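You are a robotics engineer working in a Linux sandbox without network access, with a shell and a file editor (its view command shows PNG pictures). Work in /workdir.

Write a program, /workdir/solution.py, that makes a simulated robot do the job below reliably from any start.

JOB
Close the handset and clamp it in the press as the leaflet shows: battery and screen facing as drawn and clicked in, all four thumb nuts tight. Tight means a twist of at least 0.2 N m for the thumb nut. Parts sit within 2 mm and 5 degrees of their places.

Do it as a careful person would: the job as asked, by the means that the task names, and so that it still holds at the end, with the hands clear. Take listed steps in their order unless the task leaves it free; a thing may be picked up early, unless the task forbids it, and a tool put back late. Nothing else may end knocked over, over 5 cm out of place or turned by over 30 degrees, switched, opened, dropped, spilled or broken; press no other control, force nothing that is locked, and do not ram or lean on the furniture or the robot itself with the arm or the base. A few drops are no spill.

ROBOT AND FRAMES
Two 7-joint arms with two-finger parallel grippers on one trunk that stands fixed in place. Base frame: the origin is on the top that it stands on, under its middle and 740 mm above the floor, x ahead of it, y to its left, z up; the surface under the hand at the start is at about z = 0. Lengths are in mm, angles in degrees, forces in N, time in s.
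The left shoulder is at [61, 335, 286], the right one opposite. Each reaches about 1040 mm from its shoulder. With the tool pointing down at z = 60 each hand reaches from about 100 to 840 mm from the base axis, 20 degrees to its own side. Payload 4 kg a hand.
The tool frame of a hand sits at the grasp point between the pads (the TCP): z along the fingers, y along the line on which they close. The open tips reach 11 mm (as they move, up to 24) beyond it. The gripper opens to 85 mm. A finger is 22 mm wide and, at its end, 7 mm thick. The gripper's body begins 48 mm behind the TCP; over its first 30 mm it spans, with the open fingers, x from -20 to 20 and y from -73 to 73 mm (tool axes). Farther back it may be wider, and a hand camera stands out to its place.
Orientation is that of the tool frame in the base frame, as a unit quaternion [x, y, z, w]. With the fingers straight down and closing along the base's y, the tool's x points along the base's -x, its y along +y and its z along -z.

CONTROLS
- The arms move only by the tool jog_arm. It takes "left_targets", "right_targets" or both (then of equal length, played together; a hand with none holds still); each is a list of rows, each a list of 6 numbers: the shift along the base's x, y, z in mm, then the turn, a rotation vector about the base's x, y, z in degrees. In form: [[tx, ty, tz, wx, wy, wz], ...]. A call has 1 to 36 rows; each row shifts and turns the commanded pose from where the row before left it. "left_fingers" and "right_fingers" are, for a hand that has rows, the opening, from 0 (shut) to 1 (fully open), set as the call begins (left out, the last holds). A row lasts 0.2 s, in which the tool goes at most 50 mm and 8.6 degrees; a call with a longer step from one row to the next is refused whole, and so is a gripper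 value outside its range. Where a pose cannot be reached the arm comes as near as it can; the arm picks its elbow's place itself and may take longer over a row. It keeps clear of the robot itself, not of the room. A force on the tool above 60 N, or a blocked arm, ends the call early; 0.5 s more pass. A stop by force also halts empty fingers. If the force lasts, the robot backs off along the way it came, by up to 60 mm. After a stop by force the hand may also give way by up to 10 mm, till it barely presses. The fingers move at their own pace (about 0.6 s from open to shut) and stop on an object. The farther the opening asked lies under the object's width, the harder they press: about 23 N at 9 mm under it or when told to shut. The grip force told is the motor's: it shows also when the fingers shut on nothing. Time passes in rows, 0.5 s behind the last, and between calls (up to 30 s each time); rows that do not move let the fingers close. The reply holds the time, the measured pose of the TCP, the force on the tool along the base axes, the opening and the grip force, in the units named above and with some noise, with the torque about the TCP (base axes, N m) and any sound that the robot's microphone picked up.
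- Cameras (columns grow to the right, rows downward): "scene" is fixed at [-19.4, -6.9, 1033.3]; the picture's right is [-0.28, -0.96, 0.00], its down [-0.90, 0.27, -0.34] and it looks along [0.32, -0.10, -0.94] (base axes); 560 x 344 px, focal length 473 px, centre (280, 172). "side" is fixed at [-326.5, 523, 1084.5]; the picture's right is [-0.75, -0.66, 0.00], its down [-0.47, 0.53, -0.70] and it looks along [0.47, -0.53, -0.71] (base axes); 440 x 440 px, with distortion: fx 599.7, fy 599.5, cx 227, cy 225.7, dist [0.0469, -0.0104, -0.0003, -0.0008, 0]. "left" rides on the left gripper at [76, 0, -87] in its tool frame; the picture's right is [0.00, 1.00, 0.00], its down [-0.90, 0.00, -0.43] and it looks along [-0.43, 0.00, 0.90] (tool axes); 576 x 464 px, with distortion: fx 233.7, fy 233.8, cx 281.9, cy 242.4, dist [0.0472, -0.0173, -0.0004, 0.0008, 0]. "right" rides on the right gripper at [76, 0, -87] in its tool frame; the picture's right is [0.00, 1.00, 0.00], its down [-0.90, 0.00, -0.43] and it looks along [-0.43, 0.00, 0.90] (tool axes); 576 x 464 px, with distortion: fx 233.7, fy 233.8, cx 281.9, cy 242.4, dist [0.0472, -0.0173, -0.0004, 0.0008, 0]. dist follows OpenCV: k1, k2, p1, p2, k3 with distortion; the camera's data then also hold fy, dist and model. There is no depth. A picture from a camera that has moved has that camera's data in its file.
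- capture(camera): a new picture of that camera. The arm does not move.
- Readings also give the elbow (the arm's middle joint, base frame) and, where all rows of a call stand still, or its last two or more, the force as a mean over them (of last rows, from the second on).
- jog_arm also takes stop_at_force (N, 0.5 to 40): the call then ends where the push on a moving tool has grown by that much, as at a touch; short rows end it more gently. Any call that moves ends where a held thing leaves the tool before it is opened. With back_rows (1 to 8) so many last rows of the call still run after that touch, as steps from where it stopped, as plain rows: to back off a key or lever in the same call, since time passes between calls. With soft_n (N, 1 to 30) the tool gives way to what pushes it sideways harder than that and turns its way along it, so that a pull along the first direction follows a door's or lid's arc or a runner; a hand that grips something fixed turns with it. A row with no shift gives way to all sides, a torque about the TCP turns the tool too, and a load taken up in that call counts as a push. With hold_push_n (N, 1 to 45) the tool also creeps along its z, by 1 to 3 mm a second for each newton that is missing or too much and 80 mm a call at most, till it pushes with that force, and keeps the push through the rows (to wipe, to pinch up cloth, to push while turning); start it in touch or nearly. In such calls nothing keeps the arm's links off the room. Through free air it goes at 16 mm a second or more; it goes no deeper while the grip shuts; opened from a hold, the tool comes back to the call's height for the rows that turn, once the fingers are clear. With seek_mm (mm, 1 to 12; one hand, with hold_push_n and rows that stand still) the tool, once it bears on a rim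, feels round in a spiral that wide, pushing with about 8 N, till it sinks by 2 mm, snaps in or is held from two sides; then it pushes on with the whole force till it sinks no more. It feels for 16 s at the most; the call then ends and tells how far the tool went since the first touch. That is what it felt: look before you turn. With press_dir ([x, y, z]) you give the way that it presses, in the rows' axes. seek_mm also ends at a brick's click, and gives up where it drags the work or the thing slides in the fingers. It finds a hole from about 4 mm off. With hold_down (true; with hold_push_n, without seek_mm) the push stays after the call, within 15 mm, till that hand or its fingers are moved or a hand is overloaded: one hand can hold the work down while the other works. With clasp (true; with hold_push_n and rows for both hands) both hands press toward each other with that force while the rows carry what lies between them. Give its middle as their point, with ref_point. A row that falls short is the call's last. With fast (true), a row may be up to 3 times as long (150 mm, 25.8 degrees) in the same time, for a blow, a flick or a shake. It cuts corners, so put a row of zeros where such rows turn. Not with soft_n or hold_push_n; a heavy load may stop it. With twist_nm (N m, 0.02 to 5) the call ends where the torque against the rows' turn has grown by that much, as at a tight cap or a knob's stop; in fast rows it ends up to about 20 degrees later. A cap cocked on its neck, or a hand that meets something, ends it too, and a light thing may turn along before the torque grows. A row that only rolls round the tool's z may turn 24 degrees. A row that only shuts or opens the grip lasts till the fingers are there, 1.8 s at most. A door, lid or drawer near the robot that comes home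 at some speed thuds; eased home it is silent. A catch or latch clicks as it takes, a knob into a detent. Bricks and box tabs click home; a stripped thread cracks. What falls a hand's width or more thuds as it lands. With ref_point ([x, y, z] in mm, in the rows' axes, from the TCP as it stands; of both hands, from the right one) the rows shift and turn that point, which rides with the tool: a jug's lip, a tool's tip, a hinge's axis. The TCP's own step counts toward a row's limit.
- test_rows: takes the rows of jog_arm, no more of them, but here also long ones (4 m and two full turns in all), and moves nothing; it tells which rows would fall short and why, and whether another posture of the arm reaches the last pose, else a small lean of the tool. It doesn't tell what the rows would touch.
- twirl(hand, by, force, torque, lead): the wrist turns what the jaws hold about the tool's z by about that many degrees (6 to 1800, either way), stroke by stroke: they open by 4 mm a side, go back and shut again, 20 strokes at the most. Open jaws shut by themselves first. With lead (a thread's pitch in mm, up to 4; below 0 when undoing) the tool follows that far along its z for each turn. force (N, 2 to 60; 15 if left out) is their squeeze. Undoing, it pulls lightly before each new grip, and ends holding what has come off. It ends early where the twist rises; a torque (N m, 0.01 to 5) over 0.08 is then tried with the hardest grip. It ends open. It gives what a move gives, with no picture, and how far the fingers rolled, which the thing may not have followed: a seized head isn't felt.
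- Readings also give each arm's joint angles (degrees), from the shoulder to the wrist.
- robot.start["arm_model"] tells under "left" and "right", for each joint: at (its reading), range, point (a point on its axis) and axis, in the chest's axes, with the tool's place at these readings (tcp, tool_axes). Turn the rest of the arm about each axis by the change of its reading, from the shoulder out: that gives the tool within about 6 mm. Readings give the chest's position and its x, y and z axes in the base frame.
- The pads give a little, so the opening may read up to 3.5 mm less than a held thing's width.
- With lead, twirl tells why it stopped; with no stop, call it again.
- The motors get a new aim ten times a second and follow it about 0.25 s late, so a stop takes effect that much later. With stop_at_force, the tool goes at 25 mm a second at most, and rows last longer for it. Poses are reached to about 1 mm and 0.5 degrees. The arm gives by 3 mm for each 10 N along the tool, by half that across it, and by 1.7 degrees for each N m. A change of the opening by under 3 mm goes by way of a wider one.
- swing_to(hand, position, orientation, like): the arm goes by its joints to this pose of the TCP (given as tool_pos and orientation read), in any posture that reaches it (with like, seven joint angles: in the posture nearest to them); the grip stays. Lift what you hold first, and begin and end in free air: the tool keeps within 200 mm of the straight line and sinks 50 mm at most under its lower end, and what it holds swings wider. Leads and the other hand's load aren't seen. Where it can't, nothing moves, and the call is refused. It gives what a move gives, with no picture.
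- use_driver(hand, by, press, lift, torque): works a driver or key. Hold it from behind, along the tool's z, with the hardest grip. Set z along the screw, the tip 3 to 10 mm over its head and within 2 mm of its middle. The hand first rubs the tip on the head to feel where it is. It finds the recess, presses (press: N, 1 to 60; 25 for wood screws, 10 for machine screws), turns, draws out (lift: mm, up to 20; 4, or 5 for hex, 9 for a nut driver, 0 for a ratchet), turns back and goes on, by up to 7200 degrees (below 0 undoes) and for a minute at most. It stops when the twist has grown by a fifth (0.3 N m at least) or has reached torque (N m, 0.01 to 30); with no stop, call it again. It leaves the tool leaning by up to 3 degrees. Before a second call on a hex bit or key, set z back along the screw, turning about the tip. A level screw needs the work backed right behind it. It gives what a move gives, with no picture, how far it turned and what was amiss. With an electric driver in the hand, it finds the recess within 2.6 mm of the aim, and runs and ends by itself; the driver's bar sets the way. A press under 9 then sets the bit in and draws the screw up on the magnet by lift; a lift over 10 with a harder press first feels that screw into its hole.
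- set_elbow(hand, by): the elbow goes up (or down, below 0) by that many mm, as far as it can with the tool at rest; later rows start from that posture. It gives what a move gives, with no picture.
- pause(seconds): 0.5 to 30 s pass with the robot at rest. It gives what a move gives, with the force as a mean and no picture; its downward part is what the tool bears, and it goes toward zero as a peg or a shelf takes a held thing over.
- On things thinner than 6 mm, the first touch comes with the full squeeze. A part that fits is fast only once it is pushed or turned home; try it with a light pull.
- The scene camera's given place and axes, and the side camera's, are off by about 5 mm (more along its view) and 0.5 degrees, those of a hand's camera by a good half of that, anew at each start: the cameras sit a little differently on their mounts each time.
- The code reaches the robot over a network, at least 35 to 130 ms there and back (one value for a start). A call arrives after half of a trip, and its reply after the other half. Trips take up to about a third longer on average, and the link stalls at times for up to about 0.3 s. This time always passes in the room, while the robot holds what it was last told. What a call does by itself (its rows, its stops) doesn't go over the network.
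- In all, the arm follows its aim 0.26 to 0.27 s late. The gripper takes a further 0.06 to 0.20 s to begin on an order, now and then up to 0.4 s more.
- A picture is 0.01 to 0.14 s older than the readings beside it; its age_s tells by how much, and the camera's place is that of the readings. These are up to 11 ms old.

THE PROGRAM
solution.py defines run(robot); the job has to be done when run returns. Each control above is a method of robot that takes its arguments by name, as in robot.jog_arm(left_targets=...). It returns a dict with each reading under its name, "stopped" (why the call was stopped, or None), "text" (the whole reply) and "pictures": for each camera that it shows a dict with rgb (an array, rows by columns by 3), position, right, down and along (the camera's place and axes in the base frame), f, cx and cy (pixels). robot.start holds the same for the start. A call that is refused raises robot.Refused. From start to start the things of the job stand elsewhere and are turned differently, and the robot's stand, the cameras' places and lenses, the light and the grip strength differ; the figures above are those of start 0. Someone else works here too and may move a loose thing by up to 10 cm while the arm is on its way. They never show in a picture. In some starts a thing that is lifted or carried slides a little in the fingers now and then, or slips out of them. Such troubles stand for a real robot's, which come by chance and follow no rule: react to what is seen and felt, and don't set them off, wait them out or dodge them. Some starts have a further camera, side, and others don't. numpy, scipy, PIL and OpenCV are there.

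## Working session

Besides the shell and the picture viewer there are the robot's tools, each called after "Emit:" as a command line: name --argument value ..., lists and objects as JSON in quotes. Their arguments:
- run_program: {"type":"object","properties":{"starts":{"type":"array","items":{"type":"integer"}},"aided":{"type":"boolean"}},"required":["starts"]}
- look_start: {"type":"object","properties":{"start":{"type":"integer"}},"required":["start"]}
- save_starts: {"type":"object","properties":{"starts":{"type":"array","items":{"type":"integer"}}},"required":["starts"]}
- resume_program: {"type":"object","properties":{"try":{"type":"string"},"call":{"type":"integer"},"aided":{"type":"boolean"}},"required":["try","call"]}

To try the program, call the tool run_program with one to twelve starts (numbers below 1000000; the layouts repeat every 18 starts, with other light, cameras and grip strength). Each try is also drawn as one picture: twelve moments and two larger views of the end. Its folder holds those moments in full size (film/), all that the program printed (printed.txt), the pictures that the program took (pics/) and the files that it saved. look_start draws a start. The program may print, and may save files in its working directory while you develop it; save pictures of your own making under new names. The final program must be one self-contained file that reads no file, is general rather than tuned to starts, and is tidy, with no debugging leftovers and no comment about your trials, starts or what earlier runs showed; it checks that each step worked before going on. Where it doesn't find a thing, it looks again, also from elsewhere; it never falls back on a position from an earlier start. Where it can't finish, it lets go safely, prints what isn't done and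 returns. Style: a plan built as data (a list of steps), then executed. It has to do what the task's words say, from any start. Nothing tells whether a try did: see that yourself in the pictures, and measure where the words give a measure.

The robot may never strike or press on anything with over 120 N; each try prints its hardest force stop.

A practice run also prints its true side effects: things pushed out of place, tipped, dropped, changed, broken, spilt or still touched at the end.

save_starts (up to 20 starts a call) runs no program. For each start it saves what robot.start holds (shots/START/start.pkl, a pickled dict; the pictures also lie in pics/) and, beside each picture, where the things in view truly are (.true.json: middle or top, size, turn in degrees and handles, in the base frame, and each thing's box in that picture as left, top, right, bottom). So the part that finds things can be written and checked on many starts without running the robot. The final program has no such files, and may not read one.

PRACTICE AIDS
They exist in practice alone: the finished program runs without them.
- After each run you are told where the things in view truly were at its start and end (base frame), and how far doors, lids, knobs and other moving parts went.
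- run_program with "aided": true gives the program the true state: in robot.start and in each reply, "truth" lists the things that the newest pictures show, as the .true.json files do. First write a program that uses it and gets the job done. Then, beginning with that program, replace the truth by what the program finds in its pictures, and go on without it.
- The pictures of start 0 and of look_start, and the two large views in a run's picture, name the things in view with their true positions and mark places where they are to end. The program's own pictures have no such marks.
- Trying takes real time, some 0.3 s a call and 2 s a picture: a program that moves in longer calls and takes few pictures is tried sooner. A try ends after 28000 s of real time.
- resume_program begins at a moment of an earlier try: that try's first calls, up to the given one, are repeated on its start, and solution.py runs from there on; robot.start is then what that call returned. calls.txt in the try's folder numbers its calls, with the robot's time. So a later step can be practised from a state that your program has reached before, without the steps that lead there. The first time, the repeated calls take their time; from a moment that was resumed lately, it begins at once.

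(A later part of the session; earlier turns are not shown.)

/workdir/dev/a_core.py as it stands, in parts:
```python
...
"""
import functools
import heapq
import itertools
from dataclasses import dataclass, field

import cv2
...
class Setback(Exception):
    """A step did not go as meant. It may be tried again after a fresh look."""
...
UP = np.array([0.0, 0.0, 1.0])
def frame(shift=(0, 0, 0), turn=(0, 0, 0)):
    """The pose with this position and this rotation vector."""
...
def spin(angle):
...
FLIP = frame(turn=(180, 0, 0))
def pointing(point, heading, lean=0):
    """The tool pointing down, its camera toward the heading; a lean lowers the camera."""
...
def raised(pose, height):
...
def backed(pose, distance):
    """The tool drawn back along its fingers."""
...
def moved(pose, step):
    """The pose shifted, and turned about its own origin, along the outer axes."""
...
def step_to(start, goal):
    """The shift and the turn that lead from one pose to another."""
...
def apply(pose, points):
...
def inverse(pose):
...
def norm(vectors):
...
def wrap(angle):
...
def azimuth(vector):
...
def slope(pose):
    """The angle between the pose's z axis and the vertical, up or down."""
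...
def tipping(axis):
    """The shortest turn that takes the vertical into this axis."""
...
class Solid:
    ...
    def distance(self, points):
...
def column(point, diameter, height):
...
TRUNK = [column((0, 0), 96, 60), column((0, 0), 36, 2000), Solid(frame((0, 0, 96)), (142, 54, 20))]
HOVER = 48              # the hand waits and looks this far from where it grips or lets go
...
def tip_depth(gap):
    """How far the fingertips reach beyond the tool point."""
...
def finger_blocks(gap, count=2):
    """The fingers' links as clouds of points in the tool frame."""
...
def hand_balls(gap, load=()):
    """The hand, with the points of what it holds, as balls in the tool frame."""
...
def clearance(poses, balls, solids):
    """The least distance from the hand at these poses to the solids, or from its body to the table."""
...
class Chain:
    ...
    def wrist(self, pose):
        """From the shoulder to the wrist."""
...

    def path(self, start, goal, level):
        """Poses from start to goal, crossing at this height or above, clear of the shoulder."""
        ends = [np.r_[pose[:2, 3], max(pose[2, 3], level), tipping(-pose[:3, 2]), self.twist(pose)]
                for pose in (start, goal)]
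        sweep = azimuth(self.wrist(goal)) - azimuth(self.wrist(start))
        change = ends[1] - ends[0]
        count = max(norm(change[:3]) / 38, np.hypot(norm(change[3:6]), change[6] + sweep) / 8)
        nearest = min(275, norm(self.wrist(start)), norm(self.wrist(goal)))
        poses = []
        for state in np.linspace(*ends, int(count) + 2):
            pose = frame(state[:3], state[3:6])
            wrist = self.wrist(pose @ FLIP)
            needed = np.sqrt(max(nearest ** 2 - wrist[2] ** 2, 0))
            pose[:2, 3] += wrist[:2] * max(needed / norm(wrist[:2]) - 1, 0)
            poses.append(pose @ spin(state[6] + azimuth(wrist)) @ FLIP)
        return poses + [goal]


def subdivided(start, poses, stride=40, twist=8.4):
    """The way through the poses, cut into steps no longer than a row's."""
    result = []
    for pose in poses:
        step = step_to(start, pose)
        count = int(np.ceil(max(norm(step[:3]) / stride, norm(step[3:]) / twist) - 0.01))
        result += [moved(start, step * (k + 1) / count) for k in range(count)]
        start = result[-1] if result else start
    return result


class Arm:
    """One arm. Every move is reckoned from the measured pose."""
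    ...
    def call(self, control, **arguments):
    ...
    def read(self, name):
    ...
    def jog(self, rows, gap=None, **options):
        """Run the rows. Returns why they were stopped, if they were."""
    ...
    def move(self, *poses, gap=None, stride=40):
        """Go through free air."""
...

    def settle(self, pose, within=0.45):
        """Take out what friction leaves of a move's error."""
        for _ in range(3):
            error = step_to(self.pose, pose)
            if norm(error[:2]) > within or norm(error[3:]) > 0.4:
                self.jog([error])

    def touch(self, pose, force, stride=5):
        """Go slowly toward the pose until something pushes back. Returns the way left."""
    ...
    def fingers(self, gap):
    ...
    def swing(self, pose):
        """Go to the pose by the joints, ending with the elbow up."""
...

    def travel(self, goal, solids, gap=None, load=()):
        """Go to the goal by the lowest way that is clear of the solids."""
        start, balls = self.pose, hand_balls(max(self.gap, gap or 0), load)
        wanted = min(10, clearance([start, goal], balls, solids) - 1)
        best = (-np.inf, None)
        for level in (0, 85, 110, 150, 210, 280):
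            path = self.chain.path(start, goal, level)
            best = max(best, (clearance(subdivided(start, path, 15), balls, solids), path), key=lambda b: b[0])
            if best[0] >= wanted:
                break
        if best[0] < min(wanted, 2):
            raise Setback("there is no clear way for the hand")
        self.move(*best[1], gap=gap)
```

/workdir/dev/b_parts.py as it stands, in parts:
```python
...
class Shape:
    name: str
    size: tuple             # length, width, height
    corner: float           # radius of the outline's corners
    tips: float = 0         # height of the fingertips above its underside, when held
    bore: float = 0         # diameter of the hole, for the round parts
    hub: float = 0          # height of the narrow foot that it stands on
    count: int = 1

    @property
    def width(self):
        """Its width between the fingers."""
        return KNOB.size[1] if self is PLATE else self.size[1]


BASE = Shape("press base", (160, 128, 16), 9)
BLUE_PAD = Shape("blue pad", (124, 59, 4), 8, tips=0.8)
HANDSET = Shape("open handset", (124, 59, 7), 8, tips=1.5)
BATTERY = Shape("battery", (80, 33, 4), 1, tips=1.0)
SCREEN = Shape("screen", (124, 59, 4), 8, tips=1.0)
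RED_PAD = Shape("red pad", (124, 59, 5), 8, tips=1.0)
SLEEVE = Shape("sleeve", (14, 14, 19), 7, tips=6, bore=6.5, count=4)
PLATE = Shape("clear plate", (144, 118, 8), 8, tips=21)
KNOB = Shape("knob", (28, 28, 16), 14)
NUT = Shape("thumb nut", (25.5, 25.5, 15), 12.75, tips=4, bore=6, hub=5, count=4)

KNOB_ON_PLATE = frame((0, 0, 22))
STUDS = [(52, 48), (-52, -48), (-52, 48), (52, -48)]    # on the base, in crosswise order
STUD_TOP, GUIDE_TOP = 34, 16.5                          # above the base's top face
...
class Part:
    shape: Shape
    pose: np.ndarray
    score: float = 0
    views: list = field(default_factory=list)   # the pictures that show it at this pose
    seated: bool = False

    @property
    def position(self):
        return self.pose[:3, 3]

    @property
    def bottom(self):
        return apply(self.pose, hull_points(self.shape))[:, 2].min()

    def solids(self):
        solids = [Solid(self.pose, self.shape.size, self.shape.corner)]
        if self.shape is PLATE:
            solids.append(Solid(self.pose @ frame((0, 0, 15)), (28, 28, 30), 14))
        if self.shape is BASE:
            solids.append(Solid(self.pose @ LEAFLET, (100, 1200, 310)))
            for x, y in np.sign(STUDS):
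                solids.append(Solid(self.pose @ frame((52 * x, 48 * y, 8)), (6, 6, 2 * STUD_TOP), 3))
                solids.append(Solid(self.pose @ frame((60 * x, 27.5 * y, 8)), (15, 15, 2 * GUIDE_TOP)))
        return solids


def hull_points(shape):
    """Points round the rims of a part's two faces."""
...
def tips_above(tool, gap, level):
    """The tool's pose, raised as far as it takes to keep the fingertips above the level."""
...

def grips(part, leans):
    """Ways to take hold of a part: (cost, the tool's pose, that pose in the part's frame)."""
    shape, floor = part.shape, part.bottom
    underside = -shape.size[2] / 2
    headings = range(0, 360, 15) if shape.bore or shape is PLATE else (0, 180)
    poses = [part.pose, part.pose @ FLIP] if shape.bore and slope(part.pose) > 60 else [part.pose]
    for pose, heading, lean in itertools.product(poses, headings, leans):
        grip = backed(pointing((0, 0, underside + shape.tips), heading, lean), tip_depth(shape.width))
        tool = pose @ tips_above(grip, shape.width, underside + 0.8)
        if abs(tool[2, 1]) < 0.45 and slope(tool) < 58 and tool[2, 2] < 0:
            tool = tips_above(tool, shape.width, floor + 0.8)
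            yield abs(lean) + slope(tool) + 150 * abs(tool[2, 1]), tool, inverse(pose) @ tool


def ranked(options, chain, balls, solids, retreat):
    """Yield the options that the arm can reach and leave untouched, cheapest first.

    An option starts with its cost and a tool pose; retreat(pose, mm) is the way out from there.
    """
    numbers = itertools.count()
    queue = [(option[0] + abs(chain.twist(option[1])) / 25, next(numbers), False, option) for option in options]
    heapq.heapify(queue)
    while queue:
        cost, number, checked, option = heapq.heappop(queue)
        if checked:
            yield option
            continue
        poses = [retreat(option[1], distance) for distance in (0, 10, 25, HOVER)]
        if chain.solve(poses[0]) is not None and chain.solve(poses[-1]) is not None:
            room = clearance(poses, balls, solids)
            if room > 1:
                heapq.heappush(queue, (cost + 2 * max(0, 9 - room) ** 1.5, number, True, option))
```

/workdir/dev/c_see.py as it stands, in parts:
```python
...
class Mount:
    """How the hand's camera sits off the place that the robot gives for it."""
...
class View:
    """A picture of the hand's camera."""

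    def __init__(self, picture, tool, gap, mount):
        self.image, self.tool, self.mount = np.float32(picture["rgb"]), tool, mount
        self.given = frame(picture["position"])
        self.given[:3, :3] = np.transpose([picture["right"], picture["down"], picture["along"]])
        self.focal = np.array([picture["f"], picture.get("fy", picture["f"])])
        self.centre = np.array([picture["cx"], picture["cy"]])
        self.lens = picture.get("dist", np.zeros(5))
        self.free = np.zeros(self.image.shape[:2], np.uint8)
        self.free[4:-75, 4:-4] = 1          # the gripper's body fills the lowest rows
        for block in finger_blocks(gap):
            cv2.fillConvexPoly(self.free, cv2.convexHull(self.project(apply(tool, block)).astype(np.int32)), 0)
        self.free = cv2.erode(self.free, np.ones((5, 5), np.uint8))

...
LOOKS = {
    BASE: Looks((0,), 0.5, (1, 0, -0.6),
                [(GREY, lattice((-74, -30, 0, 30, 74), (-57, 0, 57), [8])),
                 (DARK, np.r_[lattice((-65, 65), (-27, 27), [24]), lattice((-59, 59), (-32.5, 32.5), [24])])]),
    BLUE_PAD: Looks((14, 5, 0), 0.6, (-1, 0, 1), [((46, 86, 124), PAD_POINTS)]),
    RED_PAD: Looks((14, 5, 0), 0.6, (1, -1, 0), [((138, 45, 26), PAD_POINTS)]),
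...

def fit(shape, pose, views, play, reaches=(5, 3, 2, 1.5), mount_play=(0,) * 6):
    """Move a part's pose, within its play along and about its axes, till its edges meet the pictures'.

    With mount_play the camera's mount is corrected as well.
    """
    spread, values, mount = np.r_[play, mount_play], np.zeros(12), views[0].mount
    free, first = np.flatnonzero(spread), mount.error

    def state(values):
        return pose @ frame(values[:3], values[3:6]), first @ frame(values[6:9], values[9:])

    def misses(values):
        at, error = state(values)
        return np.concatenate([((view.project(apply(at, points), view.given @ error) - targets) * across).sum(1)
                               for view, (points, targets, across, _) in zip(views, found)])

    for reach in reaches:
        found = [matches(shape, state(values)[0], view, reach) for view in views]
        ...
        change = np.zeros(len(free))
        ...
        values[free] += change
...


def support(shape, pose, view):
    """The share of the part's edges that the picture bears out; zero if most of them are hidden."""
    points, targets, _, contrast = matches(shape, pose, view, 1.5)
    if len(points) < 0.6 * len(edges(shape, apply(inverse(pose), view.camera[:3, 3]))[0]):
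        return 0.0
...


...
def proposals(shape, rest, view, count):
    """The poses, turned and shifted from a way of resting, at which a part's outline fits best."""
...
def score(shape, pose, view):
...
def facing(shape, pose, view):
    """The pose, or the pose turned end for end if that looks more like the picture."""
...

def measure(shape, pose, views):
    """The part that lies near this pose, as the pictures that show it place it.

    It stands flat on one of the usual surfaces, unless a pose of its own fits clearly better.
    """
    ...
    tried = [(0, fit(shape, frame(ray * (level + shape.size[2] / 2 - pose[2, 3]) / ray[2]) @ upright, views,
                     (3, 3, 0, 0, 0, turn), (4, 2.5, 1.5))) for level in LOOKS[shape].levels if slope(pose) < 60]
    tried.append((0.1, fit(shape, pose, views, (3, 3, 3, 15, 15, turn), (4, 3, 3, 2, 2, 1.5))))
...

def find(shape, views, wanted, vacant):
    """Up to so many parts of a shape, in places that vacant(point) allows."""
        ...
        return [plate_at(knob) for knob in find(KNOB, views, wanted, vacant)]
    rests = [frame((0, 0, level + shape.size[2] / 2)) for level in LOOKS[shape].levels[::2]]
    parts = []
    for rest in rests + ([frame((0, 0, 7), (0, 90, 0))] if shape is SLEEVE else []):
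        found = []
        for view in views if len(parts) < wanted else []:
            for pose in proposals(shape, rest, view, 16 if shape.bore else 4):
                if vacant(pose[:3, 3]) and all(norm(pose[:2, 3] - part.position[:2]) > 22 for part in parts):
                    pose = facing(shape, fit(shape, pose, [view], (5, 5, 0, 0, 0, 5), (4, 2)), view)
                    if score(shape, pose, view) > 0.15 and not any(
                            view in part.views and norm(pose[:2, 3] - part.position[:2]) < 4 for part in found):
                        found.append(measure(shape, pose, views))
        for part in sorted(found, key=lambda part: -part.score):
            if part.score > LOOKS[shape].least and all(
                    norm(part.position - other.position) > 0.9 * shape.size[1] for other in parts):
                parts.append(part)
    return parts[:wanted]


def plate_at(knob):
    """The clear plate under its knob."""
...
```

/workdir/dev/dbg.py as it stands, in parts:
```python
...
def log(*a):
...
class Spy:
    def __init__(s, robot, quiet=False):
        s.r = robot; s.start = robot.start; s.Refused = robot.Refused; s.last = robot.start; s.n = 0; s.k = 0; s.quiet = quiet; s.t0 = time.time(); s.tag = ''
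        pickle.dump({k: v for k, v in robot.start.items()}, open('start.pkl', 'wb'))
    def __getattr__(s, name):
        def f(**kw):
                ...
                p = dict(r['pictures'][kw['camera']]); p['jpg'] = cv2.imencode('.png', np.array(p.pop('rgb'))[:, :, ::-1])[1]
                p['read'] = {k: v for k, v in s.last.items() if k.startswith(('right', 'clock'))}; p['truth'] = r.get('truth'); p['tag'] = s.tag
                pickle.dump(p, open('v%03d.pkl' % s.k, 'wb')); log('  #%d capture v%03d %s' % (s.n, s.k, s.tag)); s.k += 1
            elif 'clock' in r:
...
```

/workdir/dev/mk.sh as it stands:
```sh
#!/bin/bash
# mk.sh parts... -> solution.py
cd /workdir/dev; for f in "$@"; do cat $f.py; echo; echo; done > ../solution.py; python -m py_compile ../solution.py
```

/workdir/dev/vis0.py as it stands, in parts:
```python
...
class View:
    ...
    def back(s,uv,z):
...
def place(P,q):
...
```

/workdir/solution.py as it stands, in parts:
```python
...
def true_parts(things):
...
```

```bash
cd /workdir/dev; python - <<'E'
import re
def sub(f,a,b,n=1):
    s=open(f).read(); assert s.count(a)>=1,(f,a); open(f,'w').write(s.replace(a,b) if n==0 else s.replace(a,b,n))
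f='a_core.py'
sub(f,'import functools\n','import contextlib\nimport functools\n')
sub(f,'from dataclasses import dataclass, field\n','from collections.abc import Callable\nfrom dataclasses import dataclass, field\n')
sub(f,'''    def path(self, start, goal, level):
        """Poses from start to goal, crossing at this height or above, clear of the shoulder."""
        ends = [np.r_[pose[:2, 3], max(pose[2, 3], level), tipping(-pose[:3, 2]), self.twist(pose)]
                for pose in (start, goal)]
''','''    def path(self, start, goal, level, roll=0):
        """Poses from start to goal, crossing at this height or above, clear of the shoulder.

        The last joint's angle at the start, roll, tells which way round the hand is twisted.
        """
        ends = [np.r_[pose[:2, 3], max(pose[2, 3], level), tipping(-pose[:3, 2]), near + wrap(self.twist(pose) - near)]
                for pose, near in ((start, roll), (goal, 0))]
''')
sub(f,'''        return poses + [goal]


def subdivided''','''        return poses + [goal]

    def paths(self, start, goal, roll):
        """Ways from start to goal: ever higher ones, then such that go round the shoulder."""
        levels = (0, 85, 110, 150, 210, 280)
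        for level in levels:
            yield self.path(start, goal, level, roll)
        bearing = np.mean([azimuth(self.wrist(pose)) for pose in (start, goal)])
        for level in levels[2:]:
            halfway = pointing((*self.shoulder[:2], level), bearing) @ frame((280, 0, 0))
            yield self.path(start, halfway, level, roll) + self.path(halfway, goal, level)


def subdivided''')
sub(f,"if norm(error[:2]) > within or","if norm(error[:3]) > within or")
sub(f,'within=0.45','within=0.5')
s=open(f).read(); i=s.index('    def travel(')
open(f,'w').write(s[:i]+'''    def travel(self, goal, solids, gap=None, load=()):
        """Go to the goal by the lowest way that is clear of the solids."""
        start, balls = self.pose, hand_balls(max(self.gap, gap or 0), load)
        wanted = min(10, clearance([start, goal], balls, solids) - 1)
        best = (-np.inf, None)
        for path in self.chain.paths(start, goal, self.read("joint angles")[6]):
            best = max(best, (clearance(subdivided(start, path, 15), balls, solids), path), key=lambda b: b[0])
            if best[0] >= wanted:
                break
        if best[0] < min(wanted, 2):
            raise Setback("there is no clear way for the hand")
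        self.move(*best[1], gap=gap)
        if abs(self.read("joint angles")[2]) > 35:
            self.call("set_elbow", hand=self.side, by=300)
''')
f='b_parts.py'
sub(f,'''    count: int = 1

''','''    period: int = 360       # turned by this angle it fits its place just as well
    count: int = 1

''')
sub(f,'''        return KNOB.size[1] if self is PLATE else self.size[1]
''','''        return KNOB.size[1] if self is PLATE else self.size[1]

    @property
    def ends(self):
        """The ways up in which it fits its place."""
        return [np.eye(4), FLIP] if self is SLEEVE else [np.eye(4)]
''')
sub(f,'8, tips=0.8)','8, tips=0.8, period=180)')
sub(f,'(124, 59, 5), 8, tips=1.0)','(124, 59, 5), 8, tips=1.0, period=180)')
sub(f,'bore=6.5, count=4','bore=6.5, period=15, count=4')
sub(f,'8, tips=21)','8, tips=21, period=180)')
sub(f,'hub=5, count=4','hub=5, period=15, count=4')
sub(f,'    seated: bool = False\n','')
s=open(f).read(); i=s.index('def grips('); j=s.index('def ranked(')
open(f,'w').write(s[:i]+'''def grips(part, most=45):
    """Ways to take hold of a part, leaning at most so far: (cost, the tool's pose, the part)."""
    shape, floor = part.shape, part.bottom
    underside = -shape.size[2] / 2
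    headings = range(0, 360, 15) if shape.bore or shape is PLATE else (0, 180)
    for end, heading, lean in itertools.product(shape.ends, headings, LEANS[abs(LEANS) <= most]):
        grip = backed(pointing((0, 0, underside + shape.tips), heading, lean), tip_depth(shape.width))
        tool = part.pose @ end @ tips_above(grip, shape.width, underside + 0.8)
        if abs(tool[2, 1]) < 0.45 and slope(tool) < 58 and tool[2, 2] < 0:
            yield abs(lean) + slope(tool) + 150 * abs(tool[2, 1]), tips_above(tool, shape.width, floor + 0.8), part


'''+s[j:])
sub(f,'KNOB_ON_PLATE =','LEANS = np.array([0, 2.5, -2.5, 5, -5, 9, -9, 14, -14, 20, -20, 27, -27, 35, -35, 45, -45])\nKNOB_ON_PLATE =')
f='c_see.py'
sub(f,'def __init__(self, picture, tool, gap, mount):','def __init__(self, picture, tool, gap, mount, load=()):')
sub(f,'for block in finger_blocks(gap):','for block in finger_blocks(gap) + ([load] if len(load) else []):')
sub(f,'mount_play=(0,) * 6):','mount_play=(0,) * 6, axes=None):')
sub(f,'''    With mount_play the camera's mount is corrected as well.
    """
''','''    With mount_play the camera's mount is corrected as well. With axes the play is in that frame.
    """
    axes = pose if axes is None else axes
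''')
sub(f,'return pose @ frame(values[:3], values[3:6]), first','return axes @ frame(values[:3], values[3:6]) @ inner, first')
sub(f,'free, first = np.flatnonzero(spread), mount.error','free, first, inner = np.flatnonzero(spread), mount.error, inverse(axes) @ pose')
sub(f,'def support(shape, pose, view):','def support(shape, pose, view, share=0.6):')
sub(f,'zero if most of them are hidden','zero if too few of them are in view')
sub(f,'len(points) < 0.6 * len','len(points) < share * len')
sub(f,'def measure(shape, pose, views):','def measure(shape, pose, views, levels=None):')
sub(f,'It stands flat on one of the usual surfaces','It stands flat on one of the levels')
sub(f,'for level in LOOKS[shape].levels if slope(pose) < 60]','for level in levels or LOOKS[shape].levels if slope(pose) < 60]')
s=open(f).read(); i=s.index('    rests = [frame((0, 0, level'); j=s.index('def plate_at(')
open(f,'w').write(s[:i]+'''    rests = [frame((0, 0, level + shape.size[2] / 2)) for level in LOOKS[shape].levels[::2]]
    found, parts = [], []
    for rest, view in itertools.product(rests + ([frame((0, 0, 7), (0, 90, 0))] if shape is SLEEVE else []), views):
        for pose in proposals(shape, rest, view, 16 if shape.bore else 4):
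            if vacant(pose[:3, 3]):
                pose = facing(shape, fit(shape, pose, [view], (5, 5, 0, 0, 0, 5), (4, 2)), view)
                if score(shape, pose, view) > 0.15 and not any(
                        view in part.views and norm(pose[:2, 3] - part.position[:2]) < 4
                        and abs(slope(pose) - slope(part.pose)) < 45 for part in found):
                    found.append(measure(shape, pose, views))
    for part in sorted(found, key=lambda part: slope(part.pose) / 2000 - part.score):
        if part.score > LOOKS[shape].least and part.bottom > -2.5 and all(
                norm(part.position - other.position) > 0.9 * shape.size[1] for other in parts):
            parts.append(part)
    return parts[:wanted]


'''+s[j:])
E
cat > d_job.py <<'E'
# ---------------------------------------------------------------- finding and handling

LOOSE = (BLUE_PAD, HANDSET, BATTERY, SCREEN, RED_PAD, PLATE, NUT, SLEEVE)
TOUR = [(-170, -300), (-170, -150), (-170, 0), (-120, 150), (-20, 290), (40, 150), (40, -150), (40, -300)]
MOUNT_PLAY = (4, 4, 6, 0.5, 0.5, 0.5)


class Worker:
    """The right arm, its camera, and what it knows of the bench."""

    def __init__(self, robot):
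        self.robot, self.arm, self.idle, self.mount = robot, Arm(robot, "right"), Arm(robot, "left"), Mount()
        self.fixtures = TRUNK + [column(arm.chain.shoulder, 94, 340) for arm in (self.arm, self.idle)]
        self.base = None
        self.seated = {}        # the parts on the press, by their places in the plan
        self.loose = []         # the parts that lie about
        self.doubts = []        # where a close look did not bear out what was seen from afar
        self.spots = []         # free, level places that parts were taken from
        self.held = None        # the part in the fingers, at the pose where it was taken
        self.grip = None        # the tool's pose in that part's frame

    @property
    def solids(self):
        parts = [self.base, *self.seated.values(), *self.loose] if self.base else []
        return self.fixtures + [solid for part in parts for solid in part.solids()]

    @property
    def load(self):
        return apply(inverse(self.grip), hull_points(self.held.shape)) if self.held else ()

    def best(self, options, gap, retreat=raised):
        return next(ranked(options, self.arm.chain, hand_balls(gap), self.solids, retreat), None)

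    def go(self, pose, gap=None):
        self.arm.travel(pose, self.solids, gap, self.load)

    def look(self, at_load=False):
        self.arm.call("pause", seconds=0.5)
        picture = self.robot.capture(camera="right")["pictures"]["right"]
        return View(picture, self.arm.pose, self.arm.gap, self.mount, () if at_load else self.load)

    def look_at(self, point, height, twist=0, beyond=0):
        """A list with a picture from above the point; it is empty if the hand cannot get there."""
        options = []
        for heading, offset in itertools.product(range(0, 360, 15), (-45, 0, 50, 100, 150)):
            tool = pointing((*point[:2], height), heading) @ frame((offset, 0, 0))
            options.append((abs(offset - beyond) / 10 + abs(self.arm.chain.twist(tool) - twist) / 8, tool))
        option = self.best(options, 85)
        with contextlib.suppress(Setback):
            if option:
                self.go(option[1], None if self.held else 85)
                return [self.look()]
        return []

    def make_room(self):
        """Take the left hand out of the way, and the right one into its working posture."""
        aside = self.idle.chain.shoulder + (240, 225, 45)
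        heading = azimuth(self.idle.chain.wrist(pointing(aside, 0))) + self.idle.chain.twist(self.idle.pose)
        self.idle.move(pointing(aside, heading))
        self.arm.swing(pointing(self.arm.chain.shoulder + (260, -120, -35), -25))

    def find_press(self):
        """Find the base, and correct the camera's mount by looking at it from all round."""
        for twist, y in itertools.product((0, 50, -50), (-450, -150, 130)):
            if found := find(BASE, self.look_at((300, y), 250, twist), 1, lambda point: 150 < point[0] < 520):
                break
        else:
            raise Setback("the press is not to be seen")
        pose = found[0].pose @ spin(0 if found[0].pose[0, 0] > 0 else 180)
        centre = pose[:3, 3]
        views = self.look_at(centre, 190, 0, -45)
        pose = fit(BASE, pose, views or found[0].views, (10, 10, 0, 0, 0, 5), (8, 5, 3))
        self.base = Part(BASE, pose)
        for twist in (100, 0, -100):
            views += self.look_at(centre, 105, twist, -45)
        pose = fit(BASE, pose, views or found[0].views, (5, 5, 0, 0, 0, 2), (12, 8, 5, 3), MOUNT_PLAY)
        views += self.look_at(centre + (-60, 190, 0), 230) + self.look_at(centre + (0, -190, 0), 230)
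        pose = fit(BASE, pose, views or found[0].views, (5, 5, 0, 0, 0, 2), (5, 3, 2, 1.5, 1.5), MOUNT_PLAY)
        self.base = Part(BASE, pose, views=views)
        if sum(support(BASE, pose, view) > 0.4 for view in views) < 3:
            raise Setback("the pictures of the press do not agree")

    def vacant(self, shape, point, strict):
        """Whether a loose part of this shape may lie at this point."""
        ahead, aside = point[:2] - self.base.position[:2]
        taken = [solid for solid in (self.solids if strict else self.fixtures) if solid.size[1] < 1000]
        twins = [part.position for part in self.seated.values() if part.shape is shape]
        return (point[0] > -60 and ahead < 175 and aside < (200 if shape.bore else 400)
                and all(solid.distance(np.r_[point[:2], solid.pose[2, 3]]) > 3 for solid in taken)
                and all(norm(point[:2] - other[:2]) > 14 for other in twins + self.doubts * strict))

    def survey(self, views=()):
        """Find the loose parts. While one is missing, look again, lower and from other sides."""
        views, have = list(views), [part.shape for part in [*self.seated.values(), self.held] if part]
        for height, twist, strict in ((230, 0, True), (170, 55, True), (170, -55, False)):
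            for offset in TOUR + [(0, 0)] * (not views):
                views += self.look_at(self.base.position[:2] + offset, height, twist)
            self.loose = []
            for shape in LOOSE:
                if wanted := shape.count - have.count(shape):
                    self.loose += find(shape, views, wanted, functools.partial(self.vacant, shape, strict=strict))
            if len(self.loose) + len(have) == sum(shape.count for shape in LOOSE):
                return

    def confirm(self, part):
        """Measure a loose part from close by."""
        shape, view = part.shape, self.look()
        pose = measure(shape, part.pose, part.views + [view]).pose
        pose = fit(shape, pose, [view], (3, 3, 0, 0, 0, 0 if shape.bore and slope(pose) < 60 else 3), (3, 2, 1.5))
        if score(shape, pose, view) < 0.25:
            self.doubts.append(part.position)
            raise Setback(f"the {shape.name} is not where it was seen")
        part.pose = pose

    def pick(self, shape, suits):
        """Take up a loose part, if possible by a grip that suits what comes next."""
        if not any(part.shape is shape for part in self.loose):
            self.survey()
        opening = shape.width + (18 if shape.bore else 12)
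        options = [option for part in self.loose if part.shape is shape for option in grips(part)]
        spare, options = itertools.tee(ranked(options, self.arm.chain, hand_balls(opening), self.solids, backed))
        options = (option for option in options if suits(inverse(option[2].pose) @ option[1]))
        _, tool, part = next(itertools.chain(options, spare), (None,) * 3)
        if part is None:
            raise Setback(f"no {shape.name} is to be seen within reach")
        grip = inverse(part.pose) @ tool
        self.go(backed(tool, HOVER), opening)
        self.confirm(part)
        tool = tips_above(part.pose @ grip, shape.width, part.bottom + 0.8)
        self.arm.move(backed(tool, 25))
        if self.arm.touch(tool, 6) > 3:
            raise Setback(f"the fingers met something on their way to the {shape.name}")
        self.arm.settle(tool)
        self.arm.fingers(shape.width - 9)
        self.loose.remove(part)
        self.held, self.grip = part, inverse(part.pose) @ tool
        self.check_grip()
        self.arm.move(backed(tool, HOVER))
        if slope(part.pose) < 1 and (shape.bore or shape is PLATE):
            self.spots.append(np.r_[part.position[:2], part.bottom])

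    def check_grip(self):
        if abs(self.arm.gap - self.held.shape.width + 0.5) > 3:
            raise Setback(f"the fingers do not hold the {self.held.shape.name}")

    def gauge(self):
        """Measure how the part lies in the fingers; it may have slid."""
        self.check_grip()
        shape, view = self.held.shape, self.look(at_load=True)
        pinch = backed(view.tool, 4 - tip_depth(shape.width))
        play = (2, 0.2, 0.5, 0.2, 1, 0.2) if shape.bore else (3, 0.3, 1, 0.5, 3, 0.5)
        pose = fit(shape, view.tool @ inverse(self.grip), [view], play, axes=pinch)
        if support(shape, pose, view, 0.3) > 0.3:
            self.grip = inverse(pose) @ view.tool

    def placement(self, shape, grip, seats):
        """The best of the seats, each (cost, pose), for a part held by this grip: (cost, tool, seat)."""
        options = []
        for (cost, seat), end, angle in itertools.product(seats, shape.ends, range(0, 360, shape.period)):
            pose = seat @ spin(angle) @ end
            if (pose @ grip)[2, 2] < -0.5:
                options.append((cost, pose @ grip, pose))
        return self.best(options, shape.width + 8)

    def bring(self, shape, seats, entry, most=90):
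        """Fetch a part and hold it over a seat, its underside at the entry's height, the tool leaning
        at most so far. Returns the tool's pose for the part on that seat."""
        def suits(grip):
            return slope(grip) <= most and self.placement(shape, grip, seats)

        for _ in range(4):
            if not self.held:
                self.pick(shape, suits)
            if option := suits(self.grip):
                self.go(raised(option[1], HOVER))
                self.gauge()
                if slope(self.grip) <= most:
                    tool = option[2] @ self.grip
                    over = raised(tool, entry - Part(shape, option[2]).bottom)
                    self.arm.move(over)
                    self.arm.settle(over)
                    return tool
            self.set_aside()
        raise Setback(f"no grip brings the {shape.name} to its place")

    def lower(self, height, force=7, stride=3):
        """Go straight down until something bears. Returns how far above this height the tool is then."""
        self.arm.touch(raised(self.arm.pose, height - 4 - self.arm.pose[2, 3]), force, stride)
        return self.arm.pose[2, 3] - height

    def seek(self):
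        """Press lightly and feel round for the way in."""
        self.arm.jog(np.zeros((3, 6)), hold_push_n=5, seek_mm=4, press_dir=[0, 0, -1])

    def let_go(self):
        """Open the fingers and lift the hand. Returns the part, at the pose where it was left."""
        self.check_grip()
        part = Part(self.held.shape, self.arm.pose @ inverse(self.grip))
        self.arm.fingers(part.shape.width + 8)
        self.held = None
        self.arm.move(raised(self.arm.pose, HOVER))
        return part

    def set_aside(self):
        """Stand a round part on a free spot, to take it anew from above; put any other back."""
        shape = self.held.shape
        seats = [(100, self.held.pose)]
        for spot in self.spots if shape.bore else []:
            seat = frame(spot + UP * shape.size[2] / 2)
            if self.vacant(shape, spot, True) and self.best(grips(Part(shape, seat), 0), shape.width + 18):
                seats.append((0, seat))
        option = self.placement(shape, self.grip, seats)
        if option is None:
            raise Setback(f"there is no free spot for the {shape.name}")
        self.go(raised(option[1], HOVER))
        self.arm.move(raised(option[1], 12))
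        if abs(self.lower(option[1][2, 3], 4)) > 3:
            raise Setback(f"the {shape.name} did not come to rest where it should")
        self.loose.append(self.let_go())

    def inspect(self, place, shape, seat):
        """Make sure by eye that the part just left sits on its seat, and note it there."""
        views, level = [self.look()], Part(shape, seat).bottom
        for twist in (60, -60, None):
            part = measure(shape, seat, views, [level])
            error = step_to(seat, part.pose)
            if part.score > 0.2 and norm(error[:2]) < 2 and abs(error[2]) < 3 and norm(error[3:]) < 5:
                self.seated[place] = Part(shape, moved(seat, error * [1, 1, 0, 0, 0, 1]))
                return
            if twist:
                views += self.look_at(seat[:3, 3], level + 75, twist)
        raise Setback(f"the {shape.name} is not seen in its place")

    def recover(self):
        """Get the hand clear, and forget where the loose parts were."""
        if self.held and self.arm.gap < self.held.shape.width - 3.5:
            self.held = None
        if not self.held:
            self.arm.fingers(self.arm.gap + 10)
        if self.arm.pose[2, 3] < 130 and self.arm.touch(raised(self.arm.pose, HOVER), 10) > 20 and self.held:
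            self.let_go()
        self.loose = []

    def withdraw(self):
        """Put down what is held, and take the hand away from the work."""
        with contextlib.suppress(Setback):
            if self.held:
                self.set_aside()
        with contextlib.suppress(Setback):
            self.go(pointing(self.arm.chain.shoulder + (240, -220, -20), -40))


# ---------------------------------------------------------------- the steps

def prepare(worker, step):
    worker.make_room()
    worker.find_press()
    worker.survey(worker.base.views)


def seat_of(worker, step):
    parts = [worker.base, *worker.seated.values()]
    return next(part.pose for part in parts if part.shape is step.on) @ frame(step.place)


def lay(worker, step, proud=0):
    """Lower a flat part between the guides, or the plate over the studs. It may stay a little proud."""
    seat, deck = seat_of(worker, step), worker.base.position[2] + BASE.size[2] / 2
    entry = deck + 3 + (STUD_TOP if step.shape is PLATE else GUIDE_TOP)
    height = worker.bring(step.shape, [(0, raised(seat, 7))], entry)[2, 3] - 7
    short = worker.lower(height)
    if short > proud + 1.5:
        worker.seek()
        short = worker.lower(height)
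    if not -2 < short < proud + 1.5:
        raise Setback(f"the {step.shape.name} did not go down into its place")
    worker.let_go()
    worker.inspect(step.place, step.shape, seat)


def click_in(worker, step):
    """Lay a part into the handset, and press on its middle and both ends."""
    arm, snaps = worker.arm, worker.arm.snaps
    if step.place not in worker.seated:
        lay(worker, step, proud=3.5)
    length, _, thickness = step.shape.size
    proud = []
    for along in (0, 0.3 * length, -0.3 * length):
        point = apply(worker.seated[step.place].pose, (along, 0, thickness / 2 + tip_depth(0)))
        tool = pointing(point, azimuth(arm.pose[:3, 0]))
        arm.move(raised(tool, 8), gap=0)
        proud.append(worker.lower(tool[2, 3] - 3, force=14, stride=1.2) - 3)
        arm.move(raised(tool, 8))
    arm.move(raised(tool, HOVER))
    if max(proud) > (1.2 if arm.snaps > snaps else 0.6):
        del worker.seated[step.place]
        raise Setback(f"the {step.shape.name} did not click in")


def slip_on(worker, step):
    """Slide a sleeve down a stud. Where the fingers have no room, it slides the last bit by itself."""
    seat = seat_of(worker, step)
    entry = worker.base.position[2] + BASE.size[2] / 2 + STUD_TOP + 3
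    height = worker.bring(SLEEVE, [(0, seat), (20, raised(seat, 16))], entry)[2, 3]
    if worker.lower(height, force=4) > 3:
        worker.seek()
        if worker.arm.pose[2, 3] > height + 3:
            raise Setback("the sleeve did not go onto its stud")
    worker.let_go()
    worker.inspect(step.place, SLEEVE, seat)


def start_nut(worker, step):
    """Set a nut on a stud's tip and turn it until it withstands a light pull."""
    arm = worker.arm
    tip = worker.base.position[2] + BASE.size[2] / 2 + STUD_TOP
    seat = seat_of(worker, step)
    seat[2, 3] = tip - 1 + NUT.size[2] / 2
    height = worker.bring(NUT, [(0, seat)], tip + 3, most=6)[2, 3]
    worker.lower(height, force=4)
    worker.seek()
    if abs(arm.pose[2, 3] - height) > 2.5:
        raise Setback("the nut did not find its stud")
    arm.jog(np.tile(np.r_[0, 0, 0, 15 * arm.pose[:3, 2]], (6, 1)), hold_push_n=3)
    if arm.touch(raised(arm.pose, 5), 4, stride=0.7) < 2.5:
        raise Setback("the nut did not take the thread")
    worker.let_go()
    worker.inspect(step.place, NUT, seat)


def screw_down(worker, step):
    """Turn a nut until it bears on the plate with the step's torque."""
    if step.place not in worker.seated:
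        start_nut(worker, step)
    arm, nut, seat = worker.arm, worker.seated[step.place], seat_of(worker, step)
    nut.pose[:2, 3] = seat[:2, 3]
    option = worker.best(grips(nut, 5), NUT.width + 12, backed)
    if option is None:
        raise Setback("the nut is out of reach")
    tool = option[1]
    worker.go(backed(tool, HOVER), NUT.width + 12)
    arm.move(backed(tool, 20))
    if arm.touch(tool, 6) > 3:
        raise Setback("the fingers met something on their way to the nut")
    arm.settle(tool)
    tight = False
    while not tight and (left := nut.position[2] - seat[2, 3] + 1.5) > 0.2:
        before = arm.pose[2, 3]
        arm.call("twirl", hand="right", by=min(1800, 360 * left), lead=1.0, torque=step.torque)
        tight = "rose to the torque" in arm.reply["text"]
        nut.pose[2, 3] -= max(before - arm.pose[2, 3], 0 if tight else 0.3)
    arm.move(backed(arm.pose, HOVER))
    if not tight or nut.position[2] - seat[2, 3] > 1.5:
        raise Setback("the nut did not come tight on the plate")
    nut.pose = seat


# ---------------------------------------------------------------- the plan

@dataclass(frozen=True)
class Step:
    title: str
    action: Callable
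    shape: Shape = BASE
    on: Shape = BASE
    place: tuple = ()       # the part's middle in the frame of what it goes on
    torque: float = 0       # N m


PLAN = [
    Step("find the press and the parts", prepare),
    Step("lay the blue pad on the base", lay, BLUE_PAD, BASE, (0, 0, 10)),
    Step("lay the open handset on the pad", lay, HANDSET, BASE, (0, 0, 15.5)),
    Step("click the battery in", click_in, BATTERY, HANDSET, (-3.8, -7, -0.1)),
    Step("click the screen in", click_in, SCREEN, HANDSET, (0, 0, 4.1)),
    Step("lay the red pad on the screen", lay, RED_PAD, BASE, (0, 0, 24)),
    *[Step(f"put sleeve {number} on its stud", slip_on, SLEEVE, BASE, (*stud, 17.5))
      for number, stud in enumerate(STUDS, 1)],
    Step("lay the clear plate on", lay, PLATE, BASE, (0, 0, 31)),
    *[Step(f"{verb} nut {number}", screw_down, NUT, BASE, (*stud, 42.5), torque)
      for verb, torque in (("screw on", 0.08), ("tighten", 0.3)) for number, stud in enumerate(STUDS, 1)],
]
ATTEMPTS = 6


def carry_out(worker, step):
    for _ in range(ATTEMPTS):
        try:
            step.action(worker, step)
            return True
        except Setback as setback:
            print(f"{step.title}: {setback}")
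            with contextlib.suppress(Setback):
                worker.recover()
    return False


def run(robot):
    worker = Worker(robot)
    to_do = list(PLAN)
    while to_do and carry_out(worker, to_do[0]):
        to_do.pop(0)
    worker.withdraw()
    print("Not done: " + "; ".join(step.title for step in to_do) if to_do else "The handset is closed and clamped.")
E
cat > spy.py <<'E'


# ---- development wrappers: log every step and compare with the truth
_run = run
def _truth(shape, point):
    T = [p for p in true_parts(SPY.truth or []) if p.shape is shape]
    return min(T, key=lambda p: norm(p.position - point)) if T else None
def _cmp(shape, pose):
    t = _truth(shape, pose[:3, 3])
    if t is None: return 'at %s slope %.1f' % (pose[:3, 3], slope(pose))
    if shape is PLATE: t.pose[2, 3] += 0
    return 'at %s slope %.1f err %s yaw %.1f ttilt %d' % (pose[:3, 3], slope(pose), pose[:3, 3] - t.position, 0 if shape.bore else (azimuth(pose[:3, 0]) - azimuth(t.pose[:3, 0]) + shape.period / 2) % shape.period - shape.period / 2, t.tilt)
def _wrap(name, after=None):
    f = getattr(Worker, name)
    def g(w, *a, **k):
        old = SPY.tag; SPY.tag = name + ' ' + ' '.join(getattr(x, 'shape', x).name for x in a + (w.held,) if isinstance(x, (Shape, Part))); SPY.worker = w
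        before = None if w.grip is None else w.grip.copy(); t = time.process_time()
        try: r = f(w, *a, **k)
        except Setback as e: log('SETBACK in', name, e); raise
        finally: SPY.tag = old
        if after: log('@', name, after(w, a, r, before), 'cpu %.1f' % (time.process_time() - t))
        return r
    setattr(Worker, name, g)
_wrap('find_press', lambda w, a, r, b: _cmp(BASE, w.base.pose) + ' mount %s sup %s' % (step_to(np.eye(4), w.mount.error), [round(support(BASE, w.base.pose, v), 2) for v in w.base.views]))
_wrap('survey', lambda w, a, r, b: '\n' + '\n'.join('@    %s %s slope %.0f score %.2f n%d' % (p.shape.name, p.position, slope(p.pose), p.score, len(p.views)) for p in w.loose))
_wrap('confirm', lambda w, a, r, b: a[0].shape.name + ' ' + _cmp(a[0].shape, a[0].pose))
_wrap('gauge', lambda w, a, r, b: w.held.shape.name + ' change %s ' % step_to(inverse(b), inverse(w.grip)) + _cmp(w.held.shape, w.arm.pose @ inverse(w.grip)))
_wrap('inspect', lambda w, a, r, b: a[1].name + ' off %s ' % step_to(a[2], w.seated[a[0]].pose) + _cmp(a[1], w.seated[a[0]].pose))
_wrap('lower', lambda w, a, r, b: 'short %.1f' % r)
for _n in ('pick', 'bring', 'set_aside', 'recover'): _wrap(_n, lambda w, a, r, b: '')
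_measure = measure
def measure(shape, pose, views, levels=None):
    p = _measure(shape, pose, views, levels)
    if levels: log('@   measure score %.2f err %s' % (p.score, step_to(pose, p.pose)))
    return p
_carry = carry_out
def carry_out(worker, step):
    log('=== %s  (call %d, t %.0f)' % (step.title, SPY.n, SPY.last['clock'])); SPY.worker = worker
    pickle.dump(dump_state(worker, step), open('state%03d.pkl' % SPY.n, 'wb'))
    return _carry(worker, step)
def dump_state(w, step=None):
    P = lambda p: p and (p.shape.name, p.pose.copy())
    return dict(step=step and PLAN.index(step), base=P(w.base), seated={k: P(p) for k, p in w.seated.items()}, loose=[P(p) for p in w.loose], spots=list(w.spots), held=P(w.held), grip=w.grip, mount=w.mount.error)
_print = print
def print(*a): log('PRINT', *a); _print('[%d]' % SPY.n, *a)
def run(robot):
    global SPY
    SPY = Spy(robot); SPY.dump = dump_state
    try: _run(SPY)
    except Exception: log(traceback.format_exc()); raise
E
python - <<'E'
s=open('dbg.py').read()
s=s.replace("s.tag = ''\n","s.tag = ''; s.truth = None; s.worker = None\n")
s=s.replace("p['tag'] = s.tag\n","p['tag'] = s.tag; s.truth = r.get('truth'); p['state'] = s.worker and s.dump(s.worker)\n")
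open('dbg.py','w').write(s)
E
./mk.sh a_core b_parts c_see d_job dbg truth spy; wc ../solution.py
```

```text
 1273  7790 61964 ../solution.py
```

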